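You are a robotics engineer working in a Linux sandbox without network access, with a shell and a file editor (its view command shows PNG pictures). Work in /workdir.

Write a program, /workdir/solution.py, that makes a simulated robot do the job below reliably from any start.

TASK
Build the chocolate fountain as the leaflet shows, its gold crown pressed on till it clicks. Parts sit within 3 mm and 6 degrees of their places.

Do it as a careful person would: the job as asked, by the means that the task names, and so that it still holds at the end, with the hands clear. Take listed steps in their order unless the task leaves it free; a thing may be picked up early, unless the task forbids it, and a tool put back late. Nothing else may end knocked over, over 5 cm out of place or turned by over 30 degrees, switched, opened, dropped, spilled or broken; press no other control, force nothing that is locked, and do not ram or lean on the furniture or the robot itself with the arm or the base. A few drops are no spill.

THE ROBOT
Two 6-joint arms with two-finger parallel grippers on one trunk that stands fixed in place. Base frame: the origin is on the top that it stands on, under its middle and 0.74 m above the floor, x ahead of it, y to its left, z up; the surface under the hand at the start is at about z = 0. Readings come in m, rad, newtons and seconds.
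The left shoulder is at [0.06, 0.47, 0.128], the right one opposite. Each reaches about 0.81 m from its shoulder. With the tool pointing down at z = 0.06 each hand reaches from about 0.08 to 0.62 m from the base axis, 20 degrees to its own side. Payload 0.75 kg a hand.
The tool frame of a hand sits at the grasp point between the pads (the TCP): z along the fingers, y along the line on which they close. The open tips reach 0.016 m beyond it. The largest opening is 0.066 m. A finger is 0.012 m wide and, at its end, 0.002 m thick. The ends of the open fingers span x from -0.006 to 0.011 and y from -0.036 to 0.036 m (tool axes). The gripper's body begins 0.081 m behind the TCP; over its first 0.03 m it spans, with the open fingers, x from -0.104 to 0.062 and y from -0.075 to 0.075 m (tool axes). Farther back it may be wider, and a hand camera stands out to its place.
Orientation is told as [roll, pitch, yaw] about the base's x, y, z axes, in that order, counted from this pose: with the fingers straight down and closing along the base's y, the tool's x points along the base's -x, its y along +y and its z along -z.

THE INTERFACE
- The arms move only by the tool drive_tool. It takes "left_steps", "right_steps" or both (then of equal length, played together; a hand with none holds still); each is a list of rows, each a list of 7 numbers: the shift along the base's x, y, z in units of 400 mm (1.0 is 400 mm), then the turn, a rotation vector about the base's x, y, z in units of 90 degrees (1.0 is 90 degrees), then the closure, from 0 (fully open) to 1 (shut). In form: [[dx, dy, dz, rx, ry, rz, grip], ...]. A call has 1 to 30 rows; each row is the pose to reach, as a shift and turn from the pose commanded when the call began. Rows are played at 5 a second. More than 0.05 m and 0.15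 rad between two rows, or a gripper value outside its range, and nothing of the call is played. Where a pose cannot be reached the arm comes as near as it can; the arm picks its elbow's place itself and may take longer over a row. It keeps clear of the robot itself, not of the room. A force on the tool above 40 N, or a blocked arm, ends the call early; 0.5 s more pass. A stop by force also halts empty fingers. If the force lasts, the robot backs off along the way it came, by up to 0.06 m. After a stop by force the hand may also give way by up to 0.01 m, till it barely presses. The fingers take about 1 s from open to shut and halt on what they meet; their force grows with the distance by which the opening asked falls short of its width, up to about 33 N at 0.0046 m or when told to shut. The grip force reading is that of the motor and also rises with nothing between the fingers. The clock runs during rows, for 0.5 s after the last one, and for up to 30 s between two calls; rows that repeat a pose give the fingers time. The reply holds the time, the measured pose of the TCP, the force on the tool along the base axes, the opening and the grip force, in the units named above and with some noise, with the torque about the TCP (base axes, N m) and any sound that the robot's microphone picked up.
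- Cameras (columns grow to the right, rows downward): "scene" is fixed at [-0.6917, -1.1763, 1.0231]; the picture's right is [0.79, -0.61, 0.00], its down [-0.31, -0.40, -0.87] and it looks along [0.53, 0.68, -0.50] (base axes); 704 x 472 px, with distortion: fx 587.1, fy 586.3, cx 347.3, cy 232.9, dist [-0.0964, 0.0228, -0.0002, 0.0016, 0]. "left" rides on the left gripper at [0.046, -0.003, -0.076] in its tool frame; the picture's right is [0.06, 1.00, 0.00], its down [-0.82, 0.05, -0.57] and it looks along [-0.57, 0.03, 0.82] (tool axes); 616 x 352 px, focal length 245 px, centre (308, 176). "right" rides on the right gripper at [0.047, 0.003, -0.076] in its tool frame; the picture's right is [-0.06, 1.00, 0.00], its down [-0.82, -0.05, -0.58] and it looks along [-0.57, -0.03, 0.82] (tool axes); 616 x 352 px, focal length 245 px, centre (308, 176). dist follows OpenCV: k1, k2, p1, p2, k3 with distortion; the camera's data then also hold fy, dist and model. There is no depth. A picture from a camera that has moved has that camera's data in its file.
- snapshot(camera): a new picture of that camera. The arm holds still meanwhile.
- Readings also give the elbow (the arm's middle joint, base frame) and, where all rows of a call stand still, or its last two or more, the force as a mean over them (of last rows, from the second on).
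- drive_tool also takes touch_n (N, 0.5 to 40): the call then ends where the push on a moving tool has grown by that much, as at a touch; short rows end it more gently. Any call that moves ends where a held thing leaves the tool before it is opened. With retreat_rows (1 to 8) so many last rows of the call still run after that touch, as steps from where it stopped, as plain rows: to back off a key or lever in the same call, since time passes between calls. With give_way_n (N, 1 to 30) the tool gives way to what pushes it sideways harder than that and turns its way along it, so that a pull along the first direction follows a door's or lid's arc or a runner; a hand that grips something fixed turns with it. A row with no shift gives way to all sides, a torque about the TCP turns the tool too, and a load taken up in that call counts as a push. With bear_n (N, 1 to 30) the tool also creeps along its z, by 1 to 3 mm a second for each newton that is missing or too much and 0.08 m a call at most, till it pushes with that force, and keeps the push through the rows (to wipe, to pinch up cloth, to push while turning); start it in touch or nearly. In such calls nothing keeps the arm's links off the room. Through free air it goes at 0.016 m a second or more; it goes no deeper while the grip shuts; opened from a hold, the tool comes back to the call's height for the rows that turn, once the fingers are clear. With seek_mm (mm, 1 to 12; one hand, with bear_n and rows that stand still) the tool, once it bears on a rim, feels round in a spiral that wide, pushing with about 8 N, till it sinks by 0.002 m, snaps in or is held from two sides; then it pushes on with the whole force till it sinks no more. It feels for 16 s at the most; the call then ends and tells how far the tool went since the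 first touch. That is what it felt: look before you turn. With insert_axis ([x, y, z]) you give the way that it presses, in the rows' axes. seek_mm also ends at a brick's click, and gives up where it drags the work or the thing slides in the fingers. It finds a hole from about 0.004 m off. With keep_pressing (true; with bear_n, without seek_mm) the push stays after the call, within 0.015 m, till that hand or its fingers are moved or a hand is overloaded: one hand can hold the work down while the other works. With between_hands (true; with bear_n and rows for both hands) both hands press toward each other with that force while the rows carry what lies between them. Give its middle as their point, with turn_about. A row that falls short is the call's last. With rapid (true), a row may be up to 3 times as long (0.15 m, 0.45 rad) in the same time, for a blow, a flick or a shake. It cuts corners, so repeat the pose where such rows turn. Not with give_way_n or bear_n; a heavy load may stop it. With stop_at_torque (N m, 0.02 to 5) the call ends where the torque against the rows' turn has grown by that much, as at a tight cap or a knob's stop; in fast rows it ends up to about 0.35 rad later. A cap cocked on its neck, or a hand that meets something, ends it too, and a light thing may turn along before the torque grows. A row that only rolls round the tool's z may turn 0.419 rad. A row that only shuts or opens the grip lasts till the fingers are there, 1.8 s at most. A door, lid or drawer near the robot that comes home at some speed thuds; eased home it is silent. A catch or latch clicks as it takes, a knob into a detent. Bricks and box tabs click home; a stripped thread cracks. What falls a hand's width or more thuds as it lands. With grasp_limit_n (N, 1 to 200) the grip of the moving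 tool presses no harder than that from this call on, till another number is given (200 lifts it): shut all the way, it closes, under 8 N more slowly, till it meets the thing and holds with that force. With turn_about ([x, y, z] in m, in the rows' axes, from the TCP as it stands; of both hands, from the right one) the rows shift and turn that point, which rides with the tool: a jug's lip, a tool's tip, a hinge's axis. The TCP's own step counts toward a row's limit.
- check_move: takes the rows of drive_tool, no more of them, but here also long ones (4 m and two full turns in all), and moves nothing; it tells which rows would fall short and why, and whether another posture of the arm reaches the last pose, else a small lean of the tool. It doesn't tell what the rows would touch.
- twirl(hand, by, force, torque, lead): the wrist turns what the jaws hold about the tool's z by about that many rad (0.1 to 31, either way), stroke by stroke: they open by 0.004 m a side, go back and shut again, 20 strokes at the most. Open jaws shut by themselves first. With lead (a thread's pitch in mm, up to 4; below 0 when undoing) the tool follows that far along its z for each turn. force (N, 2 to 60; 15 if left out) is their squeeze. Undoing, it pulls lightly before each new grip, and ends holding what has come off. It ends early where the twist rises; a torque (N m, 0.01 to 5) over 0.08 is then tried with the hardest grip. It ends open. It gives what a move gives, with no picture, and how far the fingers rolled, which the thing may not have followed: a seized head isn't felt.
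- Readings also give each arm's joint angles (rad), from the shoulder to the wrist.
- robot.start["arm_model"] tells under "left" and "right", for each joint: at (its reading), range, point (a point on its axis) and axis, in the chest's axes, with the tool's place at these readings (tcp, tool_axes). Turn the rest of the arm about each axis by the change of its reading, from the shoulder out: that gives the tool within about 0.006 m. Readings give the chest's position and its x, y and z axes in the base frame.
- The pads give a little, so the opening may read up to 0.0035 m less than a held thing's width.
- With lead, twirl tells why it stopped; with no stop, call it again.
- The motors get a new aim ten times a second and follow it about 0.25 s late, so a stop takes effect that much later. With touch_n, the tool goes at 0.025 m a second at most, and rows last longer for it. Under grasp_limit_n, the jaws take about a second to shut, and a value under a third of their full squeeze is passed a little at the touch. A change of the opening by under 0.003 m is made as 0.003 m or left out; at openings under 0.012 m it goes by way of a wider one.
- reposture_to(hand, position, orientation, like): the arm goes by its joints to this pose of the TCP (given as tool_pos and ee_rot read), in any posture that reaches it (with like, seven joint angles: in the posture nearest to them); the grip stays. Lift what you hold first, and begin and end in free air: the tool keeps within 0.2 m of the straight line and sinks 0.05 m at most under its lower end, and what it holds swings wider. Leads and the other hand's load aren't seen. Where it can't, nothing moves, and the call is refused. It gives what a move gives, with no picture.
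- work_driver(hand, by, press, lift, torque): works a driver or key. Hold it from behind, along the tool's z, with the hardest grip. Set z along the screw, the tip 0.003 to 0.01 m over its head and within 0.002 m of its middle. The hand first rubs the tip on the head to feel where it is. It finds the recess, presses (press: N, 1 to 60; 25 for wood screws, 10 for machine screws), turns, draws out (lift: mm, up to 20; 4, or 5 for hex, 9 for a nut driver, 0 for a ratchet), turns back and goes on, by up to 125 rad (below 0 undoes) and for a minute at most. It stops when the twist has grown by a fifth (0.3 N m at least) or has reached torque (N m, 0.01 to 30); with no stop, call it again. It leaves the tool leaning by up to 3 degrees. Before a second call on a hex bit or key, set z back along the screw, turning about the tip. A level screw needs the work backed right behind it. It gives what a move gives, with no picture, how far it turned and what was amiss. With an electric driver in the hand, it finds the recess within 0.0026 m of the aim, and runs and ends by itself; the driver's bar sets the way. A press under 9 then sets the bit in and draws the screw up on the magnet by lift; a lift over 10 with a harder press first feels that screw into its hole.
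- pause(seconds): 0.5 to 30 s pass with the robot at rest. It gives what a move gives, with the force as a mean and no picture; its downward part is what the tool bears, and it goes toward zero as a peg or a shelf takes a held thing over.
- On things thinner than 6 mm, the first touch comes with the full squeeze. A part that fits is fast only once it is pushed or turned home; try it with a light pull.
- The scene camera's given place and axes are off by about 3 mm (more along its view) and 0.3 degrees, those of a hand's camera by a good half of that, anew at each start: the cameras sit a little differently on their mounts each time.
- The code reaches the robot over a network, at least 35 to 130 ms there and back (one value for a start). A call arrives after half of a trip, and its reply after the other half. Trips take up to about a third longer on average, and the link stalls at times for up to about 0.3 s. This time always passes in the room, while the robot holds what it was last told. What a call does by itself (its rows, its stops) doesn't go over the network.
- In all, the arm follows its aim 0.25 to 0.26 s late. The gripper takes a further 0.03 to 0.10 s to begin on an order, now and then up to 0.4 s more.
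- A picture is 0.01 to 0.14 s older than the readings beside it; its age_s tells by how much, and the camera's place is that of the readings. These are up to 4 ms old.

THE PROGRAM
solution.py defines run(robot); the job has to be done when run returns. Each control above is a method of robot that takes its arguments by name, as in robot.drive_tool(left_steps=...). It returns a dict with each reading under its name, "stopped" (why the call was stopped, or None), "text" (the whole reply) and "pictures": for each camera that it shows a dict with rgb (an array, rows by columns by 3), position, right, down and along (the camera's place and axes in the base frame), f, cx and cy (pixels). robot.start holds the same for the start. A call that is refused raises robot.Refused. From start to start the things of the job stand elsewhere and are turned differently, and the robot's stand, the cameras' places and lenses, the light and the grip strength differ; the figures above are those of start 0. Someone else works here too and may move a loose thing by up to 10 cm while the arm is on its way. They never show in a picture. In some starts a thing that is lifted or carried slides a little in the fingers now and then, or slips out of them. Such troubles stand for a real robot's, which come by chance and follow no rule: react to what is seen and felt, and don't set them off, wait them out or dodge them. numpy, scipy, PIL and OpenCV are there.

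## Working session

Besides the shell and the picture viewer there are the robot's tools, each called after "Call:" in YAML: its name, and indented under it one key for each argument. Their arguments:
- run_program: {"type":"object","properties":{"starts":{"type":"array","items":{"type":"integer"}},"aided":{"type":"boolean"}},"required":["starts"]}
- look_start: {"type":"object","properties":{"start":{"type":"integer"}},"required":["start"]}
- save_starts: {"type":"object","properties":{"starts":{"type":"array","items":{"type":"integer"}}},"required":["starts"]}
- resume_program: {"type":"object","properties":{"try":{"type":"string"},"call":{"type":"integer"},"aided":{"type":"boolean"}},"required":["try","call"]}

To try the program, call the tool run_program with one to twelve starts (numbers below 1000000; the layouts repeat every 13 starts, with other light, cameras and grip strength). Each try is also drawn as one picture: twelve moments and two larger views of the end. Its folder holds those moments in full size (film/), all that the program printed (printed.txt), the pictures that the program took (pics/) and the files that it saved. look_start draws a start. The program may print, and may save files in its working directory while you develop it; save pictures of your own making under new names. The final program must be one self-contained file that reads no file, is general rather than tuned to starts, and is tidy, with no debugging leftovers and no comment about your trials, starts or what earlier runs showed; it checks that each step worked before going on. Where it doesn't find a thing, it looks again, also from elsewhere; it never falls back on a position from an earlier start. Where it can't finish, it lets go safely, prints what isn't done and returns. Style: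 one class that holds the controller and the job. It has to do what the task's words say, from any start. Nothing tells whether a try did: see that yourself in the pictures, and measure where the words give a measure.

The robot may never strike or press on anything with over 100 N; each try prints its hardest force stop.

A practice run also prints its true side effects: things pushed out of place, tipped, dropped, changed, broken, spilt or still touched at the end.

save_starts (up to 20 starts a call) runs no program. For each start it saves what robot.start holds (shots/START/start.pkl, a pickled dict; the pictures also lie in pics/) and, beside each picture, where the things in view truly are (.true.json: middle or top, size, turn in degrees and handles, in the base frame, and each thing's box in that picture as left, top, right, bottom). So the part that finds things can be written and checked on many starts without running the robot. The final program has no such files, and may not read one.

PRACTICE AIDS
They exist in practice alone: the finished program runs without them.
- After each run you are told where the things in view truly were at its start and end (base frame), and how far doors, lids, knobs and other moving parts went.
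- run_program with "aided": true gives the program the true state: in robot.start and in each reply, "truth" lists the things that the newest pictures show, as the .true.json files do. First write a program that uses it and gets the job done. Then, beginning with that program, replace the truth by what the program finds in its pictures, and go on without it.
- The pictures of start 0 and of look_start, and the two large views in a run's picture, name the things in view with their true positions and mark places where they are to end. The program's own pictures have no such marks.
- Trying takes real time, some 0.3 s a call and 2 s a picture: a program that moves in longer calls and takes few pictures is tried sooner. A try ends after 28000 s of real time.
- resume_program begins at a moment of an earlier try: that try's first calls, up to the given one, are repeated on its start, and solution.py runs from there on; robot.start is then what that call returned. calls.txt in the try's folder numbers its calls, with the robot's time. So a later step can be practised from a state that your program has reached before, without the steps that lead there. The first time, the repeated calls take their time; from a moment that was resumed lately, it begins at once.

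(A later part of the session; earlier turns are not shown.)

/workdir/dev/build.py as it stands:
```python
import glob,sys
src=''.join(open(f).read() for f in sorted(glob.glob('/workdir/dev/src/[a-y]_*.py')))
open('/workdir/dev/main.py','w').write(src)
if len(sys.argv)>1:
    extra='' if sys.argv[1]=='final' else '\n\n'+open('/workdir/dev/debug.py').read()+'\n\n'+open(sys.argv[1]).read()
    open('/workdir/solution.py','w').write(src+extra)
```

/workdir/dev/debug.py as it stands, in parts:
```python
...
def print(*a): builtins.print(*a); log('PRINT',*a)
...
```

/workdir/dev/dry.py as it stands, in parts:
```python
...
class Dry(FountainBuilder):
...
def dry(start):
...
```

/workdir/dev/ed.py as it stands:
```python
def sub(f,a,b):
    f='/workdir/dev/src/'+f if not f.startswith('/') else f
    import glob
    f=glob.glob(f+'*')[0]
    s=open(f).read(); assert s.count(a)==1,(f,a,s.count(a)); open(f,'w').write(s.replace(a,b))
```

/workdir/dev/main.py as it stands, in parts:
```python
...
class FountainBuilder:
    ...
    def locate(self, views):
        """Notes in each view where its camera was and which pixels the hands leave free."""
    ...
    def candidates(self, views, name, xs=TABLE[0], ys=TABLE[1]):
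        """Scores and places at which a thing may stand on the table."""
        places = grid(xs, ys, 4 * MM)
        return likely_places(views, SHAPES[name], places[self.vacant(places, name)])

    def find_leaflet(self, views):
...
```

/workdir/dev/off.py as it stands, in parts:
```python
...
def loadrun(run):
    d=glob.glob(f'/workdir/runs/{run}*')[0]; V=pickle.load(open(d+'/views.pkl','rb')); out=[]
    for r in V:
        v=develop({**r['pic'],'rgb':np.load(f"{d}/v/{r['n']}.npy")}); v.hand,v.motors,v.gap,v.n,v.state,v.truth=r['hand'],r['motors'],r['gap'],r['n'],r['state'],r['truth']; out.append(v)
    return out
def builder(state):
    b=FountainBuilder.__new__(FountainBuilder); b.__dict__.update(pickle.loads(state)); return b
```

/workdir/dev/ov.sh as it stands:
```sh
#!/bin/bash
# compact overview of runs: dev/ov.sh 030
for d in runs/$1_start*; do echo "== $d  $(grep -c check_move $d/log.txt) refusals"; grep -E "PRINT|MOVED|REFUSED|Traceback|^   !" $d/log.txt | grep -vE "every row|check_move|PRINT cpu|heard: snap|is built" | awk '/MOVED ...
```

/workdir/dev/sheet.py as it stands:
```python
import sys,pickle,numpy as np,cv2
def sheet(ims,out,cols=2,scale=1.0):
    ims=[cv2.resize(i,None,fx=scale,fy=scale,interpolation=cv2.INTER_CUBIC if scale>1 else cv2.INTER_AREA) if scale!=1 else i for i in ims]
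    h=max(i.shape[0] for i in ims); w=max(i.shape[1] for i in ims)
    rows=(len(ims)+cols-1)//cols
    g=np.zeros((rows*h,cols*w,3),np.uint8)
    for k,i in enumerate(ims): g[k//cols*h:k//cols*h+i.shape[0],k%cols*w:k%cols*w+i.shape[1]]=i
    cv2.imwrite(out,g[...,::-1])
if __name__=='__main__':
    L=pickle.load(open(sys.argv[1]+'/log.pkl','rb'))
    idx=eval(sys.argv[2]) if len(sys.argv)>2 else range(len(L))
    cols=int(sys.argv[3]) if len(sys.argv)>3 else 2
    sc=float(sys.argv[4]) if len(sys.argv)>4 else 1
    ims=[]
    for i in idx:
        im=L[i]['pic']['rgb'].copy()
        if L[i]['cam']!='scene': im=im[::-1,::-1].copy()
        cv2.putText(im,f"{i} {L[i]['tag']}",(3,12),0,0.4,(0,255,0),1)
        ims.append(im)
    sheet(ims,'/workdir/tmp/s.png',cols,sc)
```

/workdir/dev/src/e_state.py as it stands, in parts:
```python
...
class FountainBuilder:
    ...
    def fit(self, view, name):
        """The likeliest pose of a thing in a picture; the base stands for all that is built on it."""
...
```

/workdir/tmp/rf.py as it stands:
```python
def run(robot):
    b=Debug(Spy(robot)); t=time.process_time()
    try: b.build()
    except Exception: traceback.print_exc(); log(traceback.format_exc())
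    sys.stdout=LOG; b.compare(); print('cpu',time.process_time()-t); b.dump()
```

Call:
run_program:
  starts: [117,118,119,120,121,122,123,124,125,126,127,128]
  aided: true

```text
start 117: the program ran to its end; ended at 723 s after 702 calls; force stops 0; side effects: none; picture: runs/031_start117/film.png
truly, at the start (base frame, m): fountain basin middle [0.345, 0.249, 0.018], turned -85.0 degrees; auger middle [0.189, 0.402, 0.093], turned -88.0 degrees; fountain column middle [0.132, 0.208, 0.078], turned 180.0 degrees; large fountain tier middle [0.279, -0.175, 0.017], turned -81.0 degrees; medium fountain tier middle [0.271, -0.334, 0.016], turned 89.0 degrees; small fountain tier middle [0.485, -0.17, 0.014], turned -71.0 degrees; auger guide middle [0.483, -0.284, 0.017], turned -136.0 degrees; fountain crown middle [0.2, 0.016, 0.013], turned 160.0 degrees; fountain base middle [0.375, 0.0, 0.058], turned -90.0 degrees; fountain leaflet middle [0.56, 0.327, 0.133], turned -91.0 degrees; auger holder middle [0.189, 0.402, 0.017], turned -88.0 degrees
truly, at the end (base frame, m): fountain basin middle [0.375, 0.0, 0.088], turned -137.0 degrees; fountain column middle [0.374, -0.001, 0.152], turned 149.0 degrees; large fountain tier middle [0.374, 0.0, 0.129], turned -148.0 degrees; medium fountain tier middle [0.375, 0.0, 0.166], turned -180.0 degrees; small fountain tier middle [0.375, -0.001, 0.199], turned -85.0 degrees; auger guide middle [0.374, 0.0, 0.243], turned 168.0 degrees; fountain crown middle [0.374, -0.001, 0.232], turned 159.0 degrees; auger holder middle [0.188, 0.403, 0.017], turned -89.0 degrees; rose bush middle [0.265, 0.61, 0.033], turned -90.0 degrees; rose bush middle [0.33, 0.61, 0.033], turned -90.0 degrees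; fountain leaflet middle [0.56, 0.327, 0.133], turned -91.0 degrees; podium middle [0.405, 0.61, 0.023], turned -90.0 degrees; parts holder middle [0.338, 0.67, 0.009], turned -90.0 degrees; blue racehorse middle [0.26, 0.715, 0.038], turned -90.0 degrees; purple racehorse middle [0.31, 0.715, 0.038], turned -90.0 degrees; red racehorse middle [0.36, 0.715, 0.038], turned -90.0 degrees
The fountain is built and its crown has clicked.

start 118: the program did not end by itself; ended at 142 s after 113 calls; force stops 0; side effects: cf basin is still touched; picture: runs/031_start118/film.png
truly, at the start (base frame, m): fountain basin middle [0.217, 0.223, 0.018], turned -105.0 degrees; auger middle [0.219, 0.389, 0.093], turned -93.0 degrees; fountain column middle [0.409, 0.449, 0.078], turned 158.0 degrees; large fountain tier middle [0.234, -0.208, 0.017], turned 36.0 degrees; medium fountain tier middle [0.312, -0.419, 0.016], turned 34.0 degrees; small fountain tier middle [0.451, -0.156, 0.014], turned -176.0 degrees; auger guide middle [0.475, -0.484, 0.017], turned -7.0 degrees; fountain crown middle [0.485, -0.307, 0.013], turned -177.0 degrees; fountain base middle [0.375, 0.0, 0.058], turned -90.0 degrees; fountain leaflet middle [0.624, 0.157, 0.133], turned -92.0 degrees; auger holder middle [0.219, 0.389, 0.017], turned -93.0 degrees
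truly, at the end (base frame, m): fountain basin middle [0.371, 0.004, 0.168], turned -122.0 degrees; auger middle [0.219, 0.389, 0.093], turned -93.0 degrees; fountain column middle [0.409, 0.449, 0.078], turned 158.0 degrees; large fountain tier middle [0.234, -0.208, 0.017], turned 36.0 degrees; medium fountain tier middle [0.312, -0.419, 0.016], turned 34.0 degrees; small fountain tier middle [0.451, -0.156, 0.014], turned -176.0 degrees; auger guide middle [0.475, -0.484, 0.017], turned -7.0 degrees; fountain crown middle [0.485, -0.307, 0.013], turned -177.0 degrees; fountain base middle [0.375, 0.0, 0.058], turned -90.0 degrees; fountain leaflet middle [0.624, 0.157, 0.133], turned -92.0 degrees
Trouble with the basin: the basin is not where it was

start 119: the program ran to its end; ended at 711 s after 690 calls; force stops 0; side effects: none; picture: runs/031_start119/film.png
truly, at the start (base frame, m): fountain basin middle [0.17, 0.083, 0.018], turned 175.0 degrees; auger middle [0.175, 0.282, 0.093], turned -86.0 degrees; fountain column middle [0.358, 0.35, 0.078], turned -17.0 degrees; large fountain tier middle [0.246, -0.38, 0.017], turned -91.0 degrees; medium fountain tier middle [0.489, -0.549, 0.016], turned -26.0 degrees; small fountain tier middle [0.448, -0.329, 0.014], turned 139.0 degrees; auger guide middle [0.622, -0.156, 0.017], turned -85.0 degrees; fountain crown middle [0.154, -0.142, 0.013], turned -48.0 degrees; fountain base middle [0.375, -0.1, 0.058], turned -90.0 degrees; fountain leaflet middle [0.56, 0.221, 0.133], turned -90.0 degrees; auger holder middle [0.175, 0.282, 0.017], turned -86.0 degrees
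truly, at the end (base frame, m): fountain basin middle [0.375, -0.1, 0.088], turned 137.0 degrees; fountain column middle [0.375, -0.1, 0.152], turned -106.0 degrees; large fountain tier middle [0.375, -0.1, 0.129], turned -29.0 degrees; medium fountain tier middle [0.375, -0.1, 0.166], turned 80.0 degrees; small fountain tier middle [0.375, -0.1, 0.199], turned -166.0 degrees; auger guide middle [0.374, -0.1, 0.243], turned -55.0 degrees; fountain crown middle [0.375, -0.1, 0.232], turned -32.0 degrees; rose bush middle [0.265, 0.51, 0.033], turned -90.0 degrees; rose bush middle [0.33, 0.51, 0.033], turned -90.0 degrees; podium middle [0.405, 0.51, 0.023], turned -90.0 degrees; auger holder middle [0.176, 0.285, 0.017], turned -86.0 degrees; blue racehorse middle [0.26, 0.615, 0.038], turned -90.0 degrees; purple racehorse middle [0.31, 0.615, 0.038], turned -90.0 degrees; parts holder middle [0.338, 0.57, 0.009], turned -90.0 degrees; red racehorse middle [0.36, 0.615, 0.038], turned -90.0 degrees; yellow racehorse middle [0.41, 0.615, 0.038], turned -90.0 degrees
The fountain is built and its crown has clicked.

start 120: the program ran to its end; ended at 795 s after 740 calls; force stops 0; side effects: none; picture: runs/031_start120/film.png
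truly, at the start (base frame, m): fountain basin middle [0.292, 0.222, 0.018], turned 93.0 degrees; auger middle [0.123, 0.263, 0.093], turned -81.0 degrees; fountain column middle [0.375, 0.506, 0.078], turned -112.0 degrees; large fountain tier middle [0.229, -0.192, 0.017], turned -88.0 degrees; medium fountain tier middle [0.22, -0.38, 0.016], turned 48.0 degrees; small fountain tier middle [0.387, -0.178, 0.014], turned 56.0 degrees; auger guide middle [0.517, -0.28, 0.017], turned -113.0 degrees; fountain crown middle [0.481, -0.403, 0.013], turned 120.0 degrees; fountain base middle [0.275, 0.0, 0.058], turned -90.0 degrees; fountain leaflet middle [0.533, 0.239, 0.133], turned -88.0 degrees; auger holder middle [0.123, 0.263, 0.017], turned -81.0 degrees
truly, at the end (base frame, m): fountain basin middle [0.275, -0.001, 0.088], turned 118.0 degrees; fountain column middle [0.275, -0.001, 0.152], turned 121.0 degrees; large fountain tier middle [0.275, -0.001, 0.129], turned -157.0 degrees; medium fountain tier middle [0.275, -0.001, 0.166], turned 30.0 degrees; small fountain tier middle [0.275, -0.001, 0.199], turned 33.0 degrees; auger guide middle [0.275, -0.001, 0.243], turned -102.0 degrees; fountain crown middle [0.275, -0.001, 0.232], turned 53.0 degrees; rose bush middle [0.23, 0.61, 0.033], turned -90.0 degrees; podium middle [0.305, 0.61, 0.023], turned -90.0 degrees; rose bush middle [0.165, 0.61, 0.033], turned -90.0 degrees; auger holder middle [0.122, 0.266, 0.017], turned -81.0 degrees; fountain leaflet middle [0.533, 0.239, 0.133], turned -88.0 degrees; parts holder middle [0.238, 0.67, 0.009], turned -90.0 degrees; red racehorse middle [0.26, 0.715, 0.038], turned -90.0 degrees; yellow racehorse middle [0.31, 0.715, 0.038], turned -90.0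 degrees; purple racehorse middle [0.21, 0.715, 0.038], turned -90.0 degrees
Trouble with the crown: the crown cannot be put on as it is held
The fountain is built and its crown has clicked.

start 121: the program ran to its end; ended at 744 s after 713 calls; force stops 0; side effects: none; picture: runs/031_start121/film.png
truly, at the start (base frame, m): fountain basin middle [0.224, 0.26, 0.018], turned 179.0 degrees; auger middle [0.294, 0.444, 0.093], turned -119.0 degrees; fountain column middle [0.377, 0.276, 0.078], turned -116.0 degrees; large fountain tier middle [0.151, -0.063, 0.017], turned -97.0 degrees; medium fountain tier middle [0.14, -0.235, 0.016], turned -153.0 degrees; small fountain tier middle [0.513, -0.079, 0.014], turned 97.0 degrees; auger guide middle [0.274, -0.481, 0.017], turned -113.0 degrees; fountain crown middle [0.306, -0.161, 0.013], turned 135.0 degrees; fountain base middle [0.325, 0.05, 0.058], turned -90.0 degrees; fountain leaflet middle [0.561, 0.252, 0.133], turned -92.0 degrees; auger holder middle [0.294, 0.444, 0.017], turned -119.0 degrees
truly, at the end (base frame, m): fountain basin middle [0.325, 0.049, 0.088], turned -145.0 degrees; fountain column middle [0.325, 0.049, 0.152], turned -95.0 degrees; large fountain tier middle [0.325, 0.049, 0.129], turned -164.0 degrees; medium fountain tier middle [0.325, 0.049, 0.166], turned -87.0 degrees; small fountain tier middle [0.325, 0.049, 0.199], turned 80.0 degrees; auger guide middle [0.325, 0.049, 0.243], turned 20.0 degrees; fountain crown middle [0.325, 0.049, 0.232], turned 48.0 degrees; auger holder middle [0.291, 0.445, 0.017], turned -120.0 degrees; rose bush middle [0.28, 0.66, 0.033], turned -90.0 degrees; fountain leaflet middle [0.561, 0.252, 0.133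], turned -92.0 degrees; rose bush middle [0.215, 0.66, 0.033], turned -90.0 degrees; podium middle [0.355, 0.66, 0.023], turned -90.0 degrees; fountain base middle [0.325, 0.05, 0.058], turned -90.0 degrees
The fountain is built and its crown has clicked.

start 122: the program ran to its end; ended at 723 s after 689 calls; force stops 0; side effects: none; picture: runs/031_start122/film.png
truly, at the start (base frame, m): fountain basin middle [0.386, 0.179, 0.018], turned 179.0 degrees; auger middle [0.325, 0.356, 0.093], turned -112.0 degrees; fountain column middle [0.194, 0.11, 0.078], turned -81.0 degrees; large fountain tier middle [0.272, -0.233, 0.017], turned 173.0 degrees; medium fountain tier middle [0.222, -0.468, 0.016], turned -167.0 degrees; small fountain tier middle [0.48, -0.401, 0.014], turned -2.0 degrees; auger guide middle [0.573, -0.124, 0.017], turned 109.0 degrees; fountain crown middle [0.443, -0.206, 0.013], turned 51.0 degrees; fountain base middle [0.375, -0.05, 0.058], turned -90.0 degrees; auger holder middle [0.325, 0.356, 0.017], turned -112.0 degrees; fountain leaflet middle [0.631, 0.173, 0.133], turned -91.0 degrees
truly, at the end (base frame, m): fountain basin middle [0.375, -0.05, 0.088], turned 121.0 degrees; fountain column middle [0.375, -0.051, 0.152], turned -107.0 degrees; large fountain tier middle [0.375, -0.051, 0.129], turned 95.0 degrees; medium fountain tier middle [0.375, -0.051, 0.166], turned 122.0 degrees; small fountain tier middle [0.375, -0.051, 0.199], turned 9.0 degrees; auger guide middle [0.374, -0.05, 0.243], turned 102.0 degrees; fountain crown middle [0.375, -0.051, 0.232], turned 29.0 degrees; auger holder middle [0.322, 0.356, 0.017], turned -112.0 degrees; rose bush middle [0.265, 0.56, 0.033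], turned -90.0 degrees; rose bush middle [0.33, 0.56, 0.033], turned -90.0 degrees; podium middle [0.405, 0.56, 0.023], turned -90.0 degrees; blue racehorse middle [0.26, 0.665, 0.038], turned -90.0 degrees; purple racehorse middle [0.31, 0.665, 0.038], turned -90.0 degrees; parts holder middle [0.338, 0.62, 0.009], turned -90.0 degrees; red racehorse middle [0.36, 0.665, 0.038], turned -90.0 degrees; yellow racehorse middle [0.41, 0.665, 0.038], turned -90.0 degrees
The fountain is built and its crown has clicked.

start 123: the program ran to its end; ended at 724 s after 701 calls; force stops 0; side effects: none; picture: runs/031_start123/film.png
truly, at the start (base frame, m): fountain basin middle [0.169, 0.098, 0.018], turned -79.0 degrees; auger middle [0.205, 0.294, 0.093], turned -123.0 degrees; fountain column middle [0.383, 0.339, 0.078], turned -41.0 degrees; large fountain tier middle [0.095, -0.179, 0.017], turned 82.0 degrees; medium fountain tier middle [0.41, -0.536, 0.016], turned 57.0 degrees; small fountain tier middle [0.449, -0.268, 0.014], turned 173.0 degrees; auger guide middle [0.236, -0.332, 0.017], turned 177.0 degrees; fountain crown middle [0.5, -0.39, 0.013], turned 6.0 degrees; fountain base middle [0.375, -0.1, 0.058], turned -90.0 degrees; fountain leaflet middle [0.594, 0.055, 0.133], turned -93.0 degrees; auger holder middle [0.205, 0.294, 0.017], turned -123.0 degrees
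truly, at the end (base frame, m): fountain basin middle [0.375, -0.099, 0.088], turned -114.0 degrees; fountain column middle [0.374, -0.099, 0.152], turned -142.0 degrees; large fountain tier middle [0.374, -0.099, 0.129], turned 99.0 degrees; medium fountain tier middle [0.374, -0.099, 0.166], turned 174.0 degrees; small fountain tier middle [0.374, -0.099, 0.199], turned 164.0 degrees; auger guide middle [0.374, -0.098, 0.243], turned -108.0 degrees; fountain crown middle [0.374, -0.099, 0.232], turned 84.0 degrees; rose bush middle [0.265, 0.51, 0.033], turned -90.0 degrees; rose bush middle [0.33, 0.51, 0.033], turned -90.0 degrees; auger holder middle [0.201, 0.295, 0.017], turned -123.0 degrees; podium middle [0.405, 0.51, 0.023], turned -90.0 degrees; blue racehorse middle [0.26, 0.615, 0.038], turned -90.0 degrees; purple racehorse middle [0.31, 0.615, 0.038], turned -90.0 degrees; parts holder middle [0.338, 0.57, 0.009], turned -90.0 degrees; red racehorse middle [0.36, 0.615, 0.038], turned -90.0 degrees; yellow racehorse middle [0.41, 0.615, 0.038], turned -90.0 degrees
Trouble with the crown: the crown is not on its seat
The fountain is built and its crown has clicked.

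start 124: the program did not end by itself; ended at 115 s after 88 calls; force stops 0; side effects: cf basin is still touched; picture: runs/031_start124/film.png
truly, at the start (base frame, m): fountain basin middle [0.312, 0.203, 0.018], turned -6.0 degrees; auger middle [0.236, 0.399, 0.093], turned -60.0 degrees; fountain column middle [0.388, 0.398, 0.078], turned 93.0 degrees; large fountain tier middle [0.288, -0.178, 0.017], turned 93.0 degrees; medium fountain tier middle [0.106, -0.274, 0.016], turned -49.0 degrees; small fountain tier middle [0.553, -0.232, 0.014], turned -13.0 degrees; auger guide middle [0.572, -0.362, 0.017], turned 146.0 degrees; fountain crown middle [0.438, -0.204, 0.013], turned -161.0 degrees; fountain base middle [0.375, 0.0, 0.058], turned -90.0 degrees; fountain leaflet middle [0.606, 0.107, 0.133], turned -90.0 degrees; auger holder middle [0.236, 0.399, 0.017], turned -60.0 degrees
truly, at the end (base frame, m): fountain basin middle [0.372, 0.003, 0.168], turned -53.0 degrees; auger middle [0.236, 0.399, 0.093], turned -60.0 degrees; fountain column middle [0.388, 0.398, 0.078], turned 93.0 degrees; large fountain tier middle [0.288, -0.178, 0.017], turned 93.0 degrees; medium fountain tier middle [0.106, -0.274, 0.016], turned -49.0 degrees; small fountain tier middle [0.553, -0.232, 0.014], turned -13.0 degrees; auger guide middle [0.572, -0.362, 0.017], turned 146.0 degrees; fountain crown middle [0.438, -0.204, 0.013], turned -161.0 degrees; fountain base middle [0.375, 0.0, 0.058], turned -90.0 degrees; fountain leaflet middle [0.606, 0.107, 0.133], turned -90.0 degrees

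start 125: the program ran to its end; ended at 722 s after 715 calls; force stops 0; side effects: none; picture: runs/031_start125/film.png
truly, at the start (base frame, m): fountain basin middle [0.242, 0.292, 0.018], turned -74.0 degrees; auger middle [0.341, 0.49, 0.093], turned -101.0 degrees; fountain column middle [0.412, 0.324, 0.078], turned 123.0 degrees; large fountain tier middle [0.192, -0.179, 0.017], turned 177.0 degrees; medium fountain tier middle [0.293, -0.391, 0.016], turned -43.0 degrees; small fountain tier middle [0.507, -0.102, 0.014], turned -141.0 degrees; auger guide middle [0.347, -0.12, 0.017], turned -127.0 degrees; fountain crown middle [0.533, -0.28, 0.013], turned 76.0 degrees; fountain base middle [0.325, 0.05, 0.058], turned -90.0 degrees; fountain leaflet middle [0.577, 0.23, 0.133], turned -92.0 degrees; auger holder middle [0.341, 0.49, 0.017], turned -101.0 degrees
truly, at the end (base frame, m): fountain basin middle [0.326, 0.05, 0.088], turned -46.0 degrees; fountain column middle [0.326, 0.05, 0.152], turned 136.0 degrees; large fountain tier middle [0.326, 0.05, 0.129], turned 94.0 degrees; medium fountain tier middle [0.326, 0.05, 0.166], turned -90.0 degrees; small fountain tier middle [0.327, 0.05, 0.199], turned -160.0 degrees; auger guide middle [0.326, 0.05, 0.243], turned 163.0 degrees; fountain crown middle [0.326, 0.05, 0.232], turned 48.0 degrees; auger holder middle [0.339, 0.49, 0.017], turned -101.0 degrees; fountain leaflet middle [0.577, 0.23, 0.133], turned -92.0 degrees
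The fountain is built and its crown has clicked.

start 126: the program ran to its end; ended at 699 s after 697 calls; force stops 0; side effects: none; picture: runs/031_start126/film.png
truly, at the start (base frame, m): fountain basin middle [0.364, 0.268, 0.018], turned -76.0 degrees; auger middle [0.307, 0.472, 0.093], turned -58.0 degrees; fountain column middle [0.459, 0.474, 0.078], turned -132.0 degrees; large fountain tier middle [0.336, -0.17, 0.017], turned -85.0 degrees; medium fountain tier middle [0.285, -0.377, 0.016], turned -146.0 degrees; small fountain tier middle [0.548, -0.163, 0.014], turned 91.0 degrees; auger guide middle [0.489, -0.289, 0.017], turned -47.0 degrees; fountain crown middle [0.528, -0.013, 0.013], turned -176.0 degrees; fountain base middle [0.375, 0.05, 0.058], turned -90.0 degrees; fountain leaflet middle [0.616, 0.269, 0.133], turned -89.0 degrees; auger holder middle [0.307, 0.472, 0.017], turned -58.0 degrees
truly, at the end (base frame, m): fountain basin middle [0.375, 0.05, 0.088], turned -54.0 degrees; fountain column middle [0.374, 0.05, 0.152], turned 123.0 degrees; large fountain tier middle [0.375, 0.049, 0.129], turned 2.0 degrees; medium fountain tier middle [0.374, 0.049, 0.166], turned -53.0 degrees; small fountain tier middle [0.374, 0.05, 0.199], turned 164.0 degrees; auger guide middle [0.374, 0.05, 0.243], turned 74.0 degrees; fountain crown middle [0.374, 0.05, 0.232], turned 165.0 degrees; auger holder middle [0.305, 0.472, 0.017], turned -58.0 degrees; rose bush middle [0.265, 0.66, 0.033], turned -90.0 degrees; rose bush middle [0.33, 0.66, 0.033], turned -90.0 degrees; podium middle [0.405, 0.66, 0.023], turned -90.0 degrees; fountain leaflet middle [0.616, 0.269, 0.133], turned -89.0 degrees
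The fountain is built and its crown has clicked.

start 127: the program did not end by itself; ended at 118 s after 87 calls; force stops 0; side effects: cf basin is still touched; picture: runs/031_start127/film.png
truly, at the start (base frame, m): fountain basin middle [0.359, 0.203, 0.018], turned 78.0 degrees; auger middle [0.257, 0.406, 0.093], turned -91.0 degrees; fountain column middle [0.388, 0.39, 0.078], turned -84.0 degrees; large fountain tier middle [0.179, -0.115, 0.017], turned -48.0 degrees; medium fountain tier middle [0.218, -0.321, 0.016], turned 30.0 degrees; small fountain tier middle [0.399, -0.215, 0.014], turned 3.0 degrees; auger guide middle [0.323, -0.501, 0.017], turned 93.0 degrees; fountain crown middle [0.544, -0.377, 0.013], turned -30.0 degrees; fountain base middle [0.375, 0.0, 0.058], turned -90.0 degrees; fountain leaflet middle [0.627, 0.219, 0.133], turned -88.0 degrees; auger holder middle [0.257, 0.406, 0.017], turned -91.0 degrees
truly, at the end (base frame, m): fountain basin middle [0.373, 0.005, 0.169], turned 99.0 degrees; auger middle [0.257, 0.406, 0.093], turned -91.0 degrees; fountain column middle [0.388, 0.39, 0.078], turned -84.0 degrees; large fountain tier middle [0.179, -0.115, 0.017], turned -48.0 degrees; medium fountain tier middle [0.218, -0.321, 0.016], turned 30.0 degrees; small fountain tier middle [0.399, -0.215, 0.014], turned 3.0 degrees; auger guide middle [0.323, -0.501, 0.017], turned 93.0 degrees; fountain crown middle [0.544, -0.377, 0.013], turned -30.0 degrees; fountain base middle [0.375, 0.0, 0.058], turned -90.0 degrees; fountain leaflet middle [0.627, 0.219, 0.133], turned -88.0 degrees

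start 128: the program did not end by itself; ended at 121 s after 89 calls; force stops 0; side effects: cf basin is still touched; picture: runs/031_start128/film.png
truly, at the start (base frame, m): fountain basin middle [0.355, 0.214, 0.018], turned -169.0 degrees; auger middle [0.212, 0.394, 0.093], turned -109.0 degrees; fountain column middle [0.421, 0.372, 0.078], turned -99.0 degrees; large fountain tier middle [0.371, -0.245, 0.017], turned -85.0 degrees; medium fountain tier middle [0.399, -0.457, 0.016], turned 7.0 degrees; small fountain tier middle [0.573, -0.225, 0.014], turned -158.0 degrees; auger guide middle [0.134, -0.223, 0.017], turned -58.0 degrees; fountain crown middle [0.529, -0.105, 0.013], turned -172.0 degrees; fountain base middle [0.375, 0.0, 0.058], turned -90.0 degrees; fountain leaflet middle [0.617, 0.226, 0.133], turned -94.0 degrees; auger holder middle [0.212, 0.394, 0.017], turned -109.0 degrees
truly, at the end (base frame, m): fountain basin middle [0.373, 0.005, 0.169], turned 141.0 degrees; auger middle [0.212, 0.394, 0.093], turned -109.0 degrees; fountain column middle [0.421, 0.372, 0.078], turned -99.0 degrees; large fountain tier middle [0.371, -0.245, 0.017], turned -85.0 degrees; medium fountain tier middle [0.399, -0.457, 0.016], turned 7.0 degrees; small fountain tier middle [0.573, -0.225, 0.014], turned -158.0 degrees; auger guide middle [0.134, -0.223, 0.017], turned -58.0 degrees; fountain crown middle [0.529, -0.105, 0.013], turned -172.0 degrees; fountain base middle [0.375, 0.0, 0.058], turned -90.0 degrees; fountain leaflet middle [0.617, 0.226, 0.133], turned -94.0 degrees
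```

```bash
cd /workdir; for s in 118 124 127 128; do echo "== $s"; ls runs/031_start$s | tr '\n' ' '; echo; tail -3 runs/031_start$s/calls.txt | cut -c1-200; tail -5 runs/031_start$s/printed.txt | cut -c1-200; tail -4 runs/031_start$s/log.txt | cut -c1-200; done; free -m; ls -la --time-style=full-iso runs/031_start*/calls.txt | awk '{print $7,$9}'
```

```text
== 118
calls.txt film film.png log.txt pics printed.txt solution.py state_109.pkl state_63.pkl v 
111 140.2 s reposture_to
112 141.6 s reposture_to
113 141.7 s snapshot
Trouble with the basin: the basin is not where it was
    fit 109 left basin+0 n0 sc 0.61 sur 4.9 [ 0.1  0.4 -0.4] [-0.4 -0.4 -1.2]
MARK picked basin call 109 t=136.6
    fit 113 left basin+0 n0 sc 0.69 sur 1.2 [ 0.1 -0.  -0.2] [-0.  -0.1 -0.3]
    fit 113 left basin+0 n0 sc 0.68 sur 0.3 [ 0.1 -0.  -0.2] [-0.  -0.1 -0.3]
== 124
calls.txt film film.png log.txt pics printed.txt solution.py state_63.pkl state_85.pkl v 
86 113.0 s reposture_to
87 114.5 s reposture_to
88 114.6 s snapshot
    fit 85 left basin+0 n0 sc 0.53 sur 0.6 [-0.1  0.3 -0.4] [-0.9 -0.2 -0.4]
MARK picked basin call 85 t=110.6
    fit 88 left basin+0 n0 sc 0.56 sur 0.2 [ 0. -0. -0.] [-0.1 -0.  -0. ]
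    fit 88 left basin+0 n0 sc 0.57 sur 0.0 [ 0. -0. -0.] [-0.1 -0.  -0. ]
== 127
calls.txt film film.png log.txt pics printed.txt solution.py state_63.pkl state_84.pkl v 
85 116.4 s reposture_to
86 117.9 s reposture_to
87 118.0 s snapshot
    fit 84 left basin+0 n0 sc 0.69 sur 0.3 [-0.1  0.4 -0.2] [-1.1  0.1  0.2]
MARK picked basin call 84 t=114.1
    fit 87 left basin+0 n0 sc 0.61 sur 0.1 [-0.  -0.  -0.2] [-0.  0.  0.]
    fit 87 left basin+0 n0 sc 0.61 sur 0.0 [-0.  -0.  -0.2] [-0.  0.  0.]
== 128
calls.txt film film.png log.txt pics printed.txt solution.py state_64.pkl state_86.pkl v 
87 118.8 s reposture_to
88 120.3 s reposture_to
89 120.5 s snapshot
    fit 86 left basin+0 n0 sc 0.60 sur 1.5 [-0.   0.4 -0.2] [-1.1 -0.4 -0.7]
MARK picked basin call 86 t=116.3
    fit 89 left basin+0 n0 sc 0.64 sur 0.6 [ 0.1 -0.  -0. ] [-0.1 -0.1 -0.2]
    fit 89 left basin+0 n0 sc 0.65 sur 0.2 [ 0.1 -0.  -0. ] [-0.1 -0.1 -0.2]
               total        used        free      shared  buff/cache   available
Mem:            3984         338        3676          13         186        3645
Swap:              0           0           0
00:00:00.000000000 runs/031_start117/calls.txt
00:00:00.000000000 runs/031_start118/calls.txt
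00:00:00.000000000 runs/031_start119/calls.txt
00:00:00.000000000 runs/031_start120/calls.txt
00:00:00.000000000 runs/031_start121/calls.txt
00:00:00.000000000 runs/031_start122/calls.txt
00:00:00.000000000 runs/031_start123/calls.txt
00:00:00.000000000 runs/031_start124/calls.txt
00:00:00.000000000 runs/031_start125/calls.txt
00:00:00.000000000 runs/031_start126/calls.txt
00:00:00.000000000 runs/031_start127/calls.txt
00:00:00.000000000 runs/031_start128/calls.txt
```

```bash
cd /workdir && cat > tmp/t5.py <<'EOF'
import sys; sys.path.insert(0,'dev')
import tracemalloc, time
from dry import *
import dry as D
b=Dry(7)
for fn in ('face','plan','route','bring'):
    def wrapit(f,fn=fn):
        def g(*a,**k):
            tracemalloc.reset_peak(); t=time.process_time(); r=f(*a,**k); p=tracemalloc.get_traced_memory()[1]/1e6
            o=PEAK.get(fn,(0,0)); PEAK[fn]=(max(o[0],round(p)),round(max(o[1],time.process_time()-t),2)); return r
        return g
    setattr(Dry,fn,wrapit(getattr(Dry,fn)))
PEAK={}; tracemalloc.start()
import io,contextlib
with contextlib.redirect_stdout(io.StringIO()): D.dry(7)
print(PEAK)
EOF
python3 tmp/t5.py; dmesg 2>/dev/null | tail -3; cat /sys/fs/cgroup/memory.events 2>/dev/null
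```

```text
{'plan': (10, 0.16), 'route': (48, 0.77), 'face': (30, 1.13), 'bring': (48, 0.83)}
```

```bash
cd /workdir && dev/ov.sh 031 | grep -v "auger holder"; grep -c SEEK runs/031_start*/log.txt | tr '\n' ' '
```

```text
== runs/031_start117  8 refusals
== runs/031_start118  2 refusals
   MOVED 74 fountain basin [0.217, 0.223, 0.018] [0.139, 0.233, 0.018] 0
PRINT Trouble with the basin: the basin is not where it was
== runs/031_start119  8 refusals
== runs/031_start120  12 refusals
PRINT Trouble with the crown: the crown cannot be put on as it is held
== runs/031_start121  9 refusals
== runs/031_start122  8 refusals
== runs/031_start123  8 refusals
PRINT Trouble with the crown: the crown is not on its seat
== runs/031_start124  1 refusals
== runs/031_start125  11 refusals
== runs/031_start126  8 refusals
== runs/031_start127  1 refusals
== runs/031_start128  1 refusals
runs/031_start117/log.txt:0 runs/031_start118/log.txt:0 runs/031_start119/log.txt:0 runs/031_start120/log.txt:0 runs/031_start121/log.txt:0 runs/031_start122/log.txt:0 runs/031_start123/log.txt:0 runs/031_start124/log.txt:0 runs/031_start125/log.txt:0 runs/031_start126/log.txt:0 runs/031_start127/log.txt:0 runs/031_start128/log.txt:0 
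```

```bash
cd /workdir && sed -i "s/for fn in ('face','plan','route','bring')/for fn in ('clearance',)/" tmp/t5.py && python3 tmp/t5.py; cat > tmp/t6.py <<'EOF'
import sys; sys.path.insert(0,'dev')
import tracemalloc, time, resource
from off import *
V=loadrun('031_start117')[:24]
print('rss after load', resource.getrusage(resource.RUSAGE_SELF).ru_maxrss/1e3)
b=builder(V[23].state); views=b.locate(V[:16]); tracemalloc.start()
for nm,f in (('cand',lambda: b.candidates(views,'guide')),('leaf',lambda: b.find_leaflet(views)),('fit',lambda: b.fit(V[23],'base'))):
    tracemalloc.reset_peak(); f(); print(nm,tracemalloc.get_traced_memory()[1]/1e6)
EOF
python3 tmp/t6.py
```

```text
{'clearance': (1164, 1.02)}
rss after load 1318.34
cand 29.460055
leaf 98.595905
fit 4.682253
```

```bash
cd /workdir && cat > tmp/e3.py <<'EOF'
import sys; sys.path.insert(0,'dev')
from ed import sub
sub('a_', '''    apart = (a[..., :3] ** 2).sum(-1)[..., None] + (b[:, :3] ** 2).sum(1) - 2 * a[..., :3] @ b[:, :3].T
    return (np.sqrt(np.maximum(apart, 0)) - a[..., 3:] - b[:, 3]).min((-1, -2))
''', '''    gaps = [cKDTree(b[b[:, 3] == radius, :3]).query(a[..., :3])[0] - radius for radius in np.unique(b[:, 3])]
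    return (np.min(gaps, axis=0) - a[..., 3]).min(-1)
''')
sub('a_', "from scipy.spatial import ConvexHull", "from scipy.spatial import ConvexHull, cKDTree")
EOF
python3 tmp/e3.py && python3 dev/build.py tmp/rf.py && python3 tmp/t5.py; awk '/PLAN crown/{n++} n>=1' runs/031_start120/log.txt | grep -v "every row" | sed 's/  */ /g' | cut -c1-150 | awk '/RECOVER/{r=1} {print} r&&/PLAN/{exit}' | tail -42
```

```text
{'clearance': (29, 0.17)}
PLAN crown right tilt 42 yaw 45 direct True q [ -3.1 13.5 124.6 72.5 31.5 -109.2]
 drive 533 right cmd [0. 0. 0.] [0. 0. 0.] got [-0.2 -0.4 -0.1] [-0.1 0.1 0. ] gap 65.9 F [-0.3 -4. -2.7] 
 fit 536 right crown+0 n0 sc 0.76 sur 0.6 [-0.6 0.2 0.6] [-0.1 -0.1 -0. ]
 fit 536 right crown+0 n0 sc 0.76 sur 0.0 [-0.6 0.2 0.6] [-0.1 -0. -0. ]
 fit 538 right crown+0 n0 sc 0.75 sur 0.3 [-0. 0.3 0.3] [-0. -0. -0.1]
 fit 538 right crown+0 n0 sc 0.75 sur 0.0 [-0. 0.3 0.3] [-0. -0. -0.1]
 drive 539 right cmd [ 0.4 -0.8 -5.6] [ 0. 0. -0.] got [ 0.5 -1.1 -6.3] [ 0.1 -0. -0. ] gap 65.9 F [ 1.9 -0.4 5.8] 
 fit 540 right crown+0 n0 sc 0.69 sur 0.2 [-0.1 0.1 0. ] [-0. -0. 0.]
 fit 540 right crown+0 n0 sc 0.69 sur 0.0 [-0.1 0.1 0.1] [-0. -0. -0.]
 drive 541 right cmd [ 21.3 21.6 -32.7] [ 0. 0. -0.] got [ 16.3 22.2 -36.5] [ 0.3 0.6 -0.3] gap 65.9 F [-9.3 0.8 2.3] 
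 fit 542 right crown+0 n0 sc 0.71 sur 0.1 [-0.1 0. -0.2] [-0. -0. -0.]
 fit 542 right crown+0 n0 sc 0.71 sur 0.0 [-0.1 0. -0.2] [-0. -0. -0.]
 drive 543 right cmd [ 17.8 12. -16.2] [-0. 0. -0.] got [ 17.1 12.5 -16.1] [ 0.1 -0.1 0. ] gap 65.9 F [-10.1 -0.6 2.5] 
 fit 544 right crown+0 n0 sc 0.71 sur 0.2 [ 0.1 0.1 -0.2] [-0.1 -0. -0.1]
 fit 544 right crown+0 n0 sc 0.71 sur 0.2 [ 0.1 0.1 -0.2] [-0.1 -0. -0.1]
 drive 545 right cmd [ 5.3 4.2 -7.4] [-0. 0. -0.] got [ 6.1 3.9 -7.6] [-0. 0. 0.] gap 65.9 F [-9.2 -0.3 3.3] 
 drive 546 right cmd [ 1.5 2.7 -3.5] [-0. 0. -0.] got [ 1.5 2.6 -3. ] [-0. -0.1 -0.1] gap 65.9 F [-8.8 -1.1 4.2] 
 drive 547 right cmd [ 1.5 1.5 -2.8] [-0. 0. -0.] got [ 1.9 1.8 -2.8] [0.1 0.1 0.1] gap 65.9 F [-10.2 0.2 3.8] 
 drive 548 right cmd [0. 0. 0.] [0. 0. 0.] got [ 1. -0.1 0.2] [-0.1 -0.3 0. ] gap 53.8 F [-8.1 1.8 2.9] 
 fit 549 right crown+0 n0 sc 0.62 sur 1.8 [ 0. 0.7 -0.7] [-1.1 0.2 1.1]
 fit 549 right crown+0 n0 sc 0.62 sur 0.7 [ 0. 0.7 -0.7] [-1.1 0.2 1.1]
 drive 550 right cmd [-0. 0. 59.2] [0. 0. 0.] got [-1.4 -0.6 43.6] [-0.1 2.1 -0. ] gap 53.8 F [ 0.9 1. -8.7] 
 drive 551 right cmd [ 1.4 0.6 15.6] [ 0.1 -2.1 0. ] got [ 2.6 0.9 17.2] [ 0.1 -2.3 -0. ] gap 55.5 F [ 1.7 0. -7.5] 
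 fit 552 right crown+0 n0 sc 0.12 sur 3.8 [-0.1 0.6 -0.4] [-0.9 0.1 0.1]
 fit 552 right crown+0 n0 sc 0.21 sur 14.7 [-1.2 0.3 3.8] [-14.9 0.8 -0. ]
 fit 552 right crown+0 n0 sc 0.12 sur 3.8 [-0.1 0.6 -0.4] [-0.9 0.1 0.1]
 fit 552 right crown+0 n0 sc 0.81 sur 4.1 [-0.1 -3.9 2.1] [-29.1 0.8 0.6]
MARK picked crown call 552 t=608.5
PRINT Trouble with the crown: the crown cannot be put on as it is held
RECOVER 552 crown
 drive 554 left cmd [0. 0. 0.] [0. 0. 0.] got [-0.2 -0.4 0. ] [-0.2 0. -0. ] gap 65.8 F [ 2.3 -1.5 2.1] 
 fit 558 right crown+0 n0 sc 0.73 sur 0.0 [ 0. -0. -0.] [-0.1 -0. -0. ]
 fit 558 right crown+0 n0 sc 0.73 sur 0.0 [ 0. -0. -0.] [-0.1 -0. -0. ]
 drive 559 right cmd [ 3.9 1.9 -25.8] [ 0. -0. 0.] got [ 8.3 3.2 -16.3] [ 0.3 -1.3 -0.1] gap 53.8 F [ 1.5 -0.4 5.2] 
 drive 560 right cmd [ -4.4 -1.3 -25.5] [-0. 0. 0.] got [ -4.7 -1.4 -25.3] [-0. 0. -0.1] gap 53.8 F [1.8 0.1 5.2] 
 drive 561 right cmd [ 0.3 0.1 -8.2] [-0. 0. 0.] got [ 0.2 0.3 -7.2] [ 0. -0.1 0. ] gap 53.8 F [ 2.5 -0.3 5.1] 
 drive 562 right cmd [ 0.1 -0.2 -5.9] [-0. 0. 0.] got [ 0.7 0.6 -6.4] [ 0. -0. 0.] gap 53.8 F [2.4 0.3 6. ] 
 drive 563 right cmd [-0.7 -0.7 -2.5] [-0. 0. 0.] got [ 0.4 -0.1 -0.8] [ 0.2 -0.3 0.1] gap 53.8 F [3.9 0.2 9.2] 
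 drive 564 right cmd [0. 0. 0.] [0. 0. 0.] got [-0. 0.4 -0. ] [ 0.2 0.1 -0.1] gap 65.6 F [ 0.9 0.5 -0.2] 
 drive 565 right cmd [-14.9 -6.4 68.1] [0. 0. 0.] got [-20.7 -8.6 51.4] [-0.9 2.4 0.3] gap 65.6 F [ 0.7 1.4 -7.7] 
 drive 566 right cmd [ 5.8 2.3 16.7] [ 0.9 -2.4 -0.3] got [ 6.1 1.7 16.7] [ 0.7 -2.2 -0.3] gap 65.6 F [ 0.3 0.7 -8.5] 
PLAN crown right tilt 42 yaw 112 direct True q [ -0.8 22.5 109.3 40.2 72.4 -134.4]
```

```bash
cd /workdir && grep -B32 -A12 "not on its seat" runs/031_start123/log.txt | grep -v "every row" | sed 's/  */ /g' | cut -c1-170
```

```text
 drive 567 right cmd [ 0. 0.1 -1. ] [-0. 0. 0.] got [0.1 0.2 0. ] [ 0.1 -0.1 0. ] gap 55.5 F [6.7 5.7 4.9] | h 12.1 aside -0.04 -0.12 turn [-0.5 0.5]
 drive 568 right cmd [-0. -0.1 -1. ] [-0. 0. 0.] got [-0. 0.1 -0.4] [0. 0. 0.] gap 55.5 F [5.8 6.8 4.8] | h 11.7 aside -0.03 -0.23 turn [-0.5 0.5]
 drive 569 right cmd [-0. -0.1 -1. ] [-0. 0. 0.] got [-0. -0.2 -0.9] [-0. 0. 0.] gap 55.5 F [5.7 6.6 4.7] | h 10.8 aside 0.01 -0.03 turn [-0.5 0.5]
 drive 570 right cmd [ 0. -0. -6.] [0. 0. 0.] got [-0.3 0.1 -6. ] [0. 0. 0.1] gap 55.5 F [4.9 7.3 4.8] | h 4.8 aside 0.34 -0.09 turn [-0.5 0.5]
 fit 571 right crown+0 n0 sc 0.78 sur 0.0 [ 0. 0. -0.1] [0.1 0. 0. ]
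 fit 571 right crown+0 n0 sc 0.79 sur 0.0 [ 0. 0. -0.1] [0.1 0. 0. ]
 fit 572 left base+0 n0 sc 0.65 sur 0.4 [ 0.1 0.2 -0.3] [0. 0.1 0.1]
 fit 572 left column+0 none
 fit 572 left crown+0 n0 sc 0.58 sur 0.6 [ 0. -0.2 0.3] [0.3 0.1 0.5]
 OBS 572 | h 4.7 aside 0.40 -0.06 turn [-0.5 0.5]
 drive 573 right cmd [-0. -0. -5.7] [0. 0. 0.] got [ 0.3 0.7 -3.3] [ 0.2 -0.3 0.1] gap 55.5 F [6.5 6. 7. ] | h 1.3 aside -0.14 -0.84 turn [-0.7 0.8]
 fit 574 right crown+0 n0 sc 0.74 sur 2.6 [-0. 0.1 -0.2] [ 1.2 0. -0.1]
 fit 574 right crown+0 n0 sc 0.75 sur 0.0 [-0. 0.1 -0.2] [ 1.2 0. -0.1]
 fit 575 left base+0 n0 sc 0.63 sur 0.7 [ 0.2 0.2 -0.4] [0. 0. 0.]
 fit 575 left column+0 none
 fit 575 left crown+0 n0 sc 0.59 sur 0.4 [-0. 0.1 0.1] [-0. 0.1 0.4]
 OBS 575 | h 1.5 aside 0.19 -0.41 turn [-0. 0.2]
 drive 576 right cmd [-0. -0. -2.5] [0. 0. 0.] got [ 0.2 0.1 -0.2] [ 0.4 -0.3 0.1] gap 55.5 F [6.6 7.3 9.1] | h 1.2 aside -0.20 -0.76 turn [-0.5 0.5]
 fit 577 right crown+0 n0 sc 0.75 sur 1.4 [-0. 0. -0.1] [ 0.9 -0. -0. ]
 fit 577 right crown+0 n0 sc 0.75 sur 0.0 [-0. 0. -0.1] [ 0.9 -0. -0. ]
 fit 578 left base+0 n0 sc 0.63 sur 0.2 [-0. 0.1 -0.4] [0. 0. 0.]
 fit 578 left column+0 none
 fit 578 left crown+0 n0 sc 0.57 sur 0.5 [-0.2 0. 0.1] [0.1 0.1 0.4]
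 OBS 578 | h 1.4 aside 0.08 -0.42 turn [0. 0.1]
 drive 579 right cmd [0. 0. 0.] [0. 0. 0.] got [-1.5 -0.9 -3.4] [-0.2 0.4 0.1] gap 65.5 F [1.6 4.3 1.6] 
 drive 580 right cmd [-31.2 -34.6 52.3] [0. 0. 0.] got [-26.4 -34.8 42.4] [-0.9 1. -1.1] gap 65.5 F [ 2.4 1.6 -5.5] 
 fit 581 left base+0 n0 sc 0.59 sur 1.5 [-0.3 0.5 -0.5] [ 0.1 -0. -0. ]
 fit 581 left crown+0 n0 sc 0.52 sur 0.2 [-0.2 0.4 0. ] [ 0.1 -0. -0.2]
 fit 581 left crown+0 n0 sc 0.52 sur 0.0 [-0.2 0.4 0. ] [ 0.1 -0. -0.2]
 fit 582 right base+0 n0 sc 0.73 sur 1.1 [-0.5 -0.4 0. ] [-0.2 -0. -0. ]
 fit 582 right crown+0 n0 sc 0.78 sur 0.4 [ 0.2 -0.1 -0.1] [0.1 0. 0. ]
 fit 582 right crown+0 n0 sc 0.79 sur 0.0 [ 0.2 -0.1 -0.1] [0.1 0. 0. ]
PRINT Trouble with the crown: the crown is not on its seat
RECOVER 582 crown
 drive 584 left cmd [0. 0. 0.] [0. 0. 0.] got [ 0.3 0.4 -0.2] [ 0.2 -0.1 0. ] gap 66.0 F [-4.4 10.7 -5.5] 
 drive 585 right cmd [0. 0. 0.] [0. 0. 0.] got [ 0.1 -0.1 0.4] [ 0.1 -0.1 0. ] gap 65.5 F [ 3.9 1.9 -4.2] 
 fit 589 right base+0 n0 sc 0.83 sur 2.3 [-0.3 -0.6 -0.8] [0.1 0. 0. ]
 fit 591 right base+0 n0 sc 0.82 sur 0.6 [ 0.4 -0.2 0.1] [-0.1 0. -0.1]
 fit 594 right base+0 n0 sc 0.84 sur 0.5 [ 0.1 0. -0.1] [-0.2 0. 0.1]
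 guess crown on base 3 views 2 poses -> True [ 375.1 -106.8 219. ] yaw -0
 fit 589 right crown+0 n0 sc 0.79 sur 0.8 [ 1.6 1.2 -0. ] [0.2 0.1 0.2]
 fit 591 right crown+0 n0 sc 0.80 sur 0.8 [0.4 0.5 0.6] [-0.2 0. 0. ]
 fit 594 right crown+0 n0 sc 0.78 sur 0.7 [0.6 0.1 0.2] [-0.2 0. -0.1]
 drive 596 right cmd [0. 0. 0.] [0. 0. 0.] got [-0.2 0.4 0.4] [ 0. -0.2 0.1] gap 33.5 F [-1.4 -5.4 -2.2] 
 fit 601 right crown+0 n0 sc 0.86 sur 0.1 [0.2 0. 0. ] [ 0.1 -0. -0. ]
```

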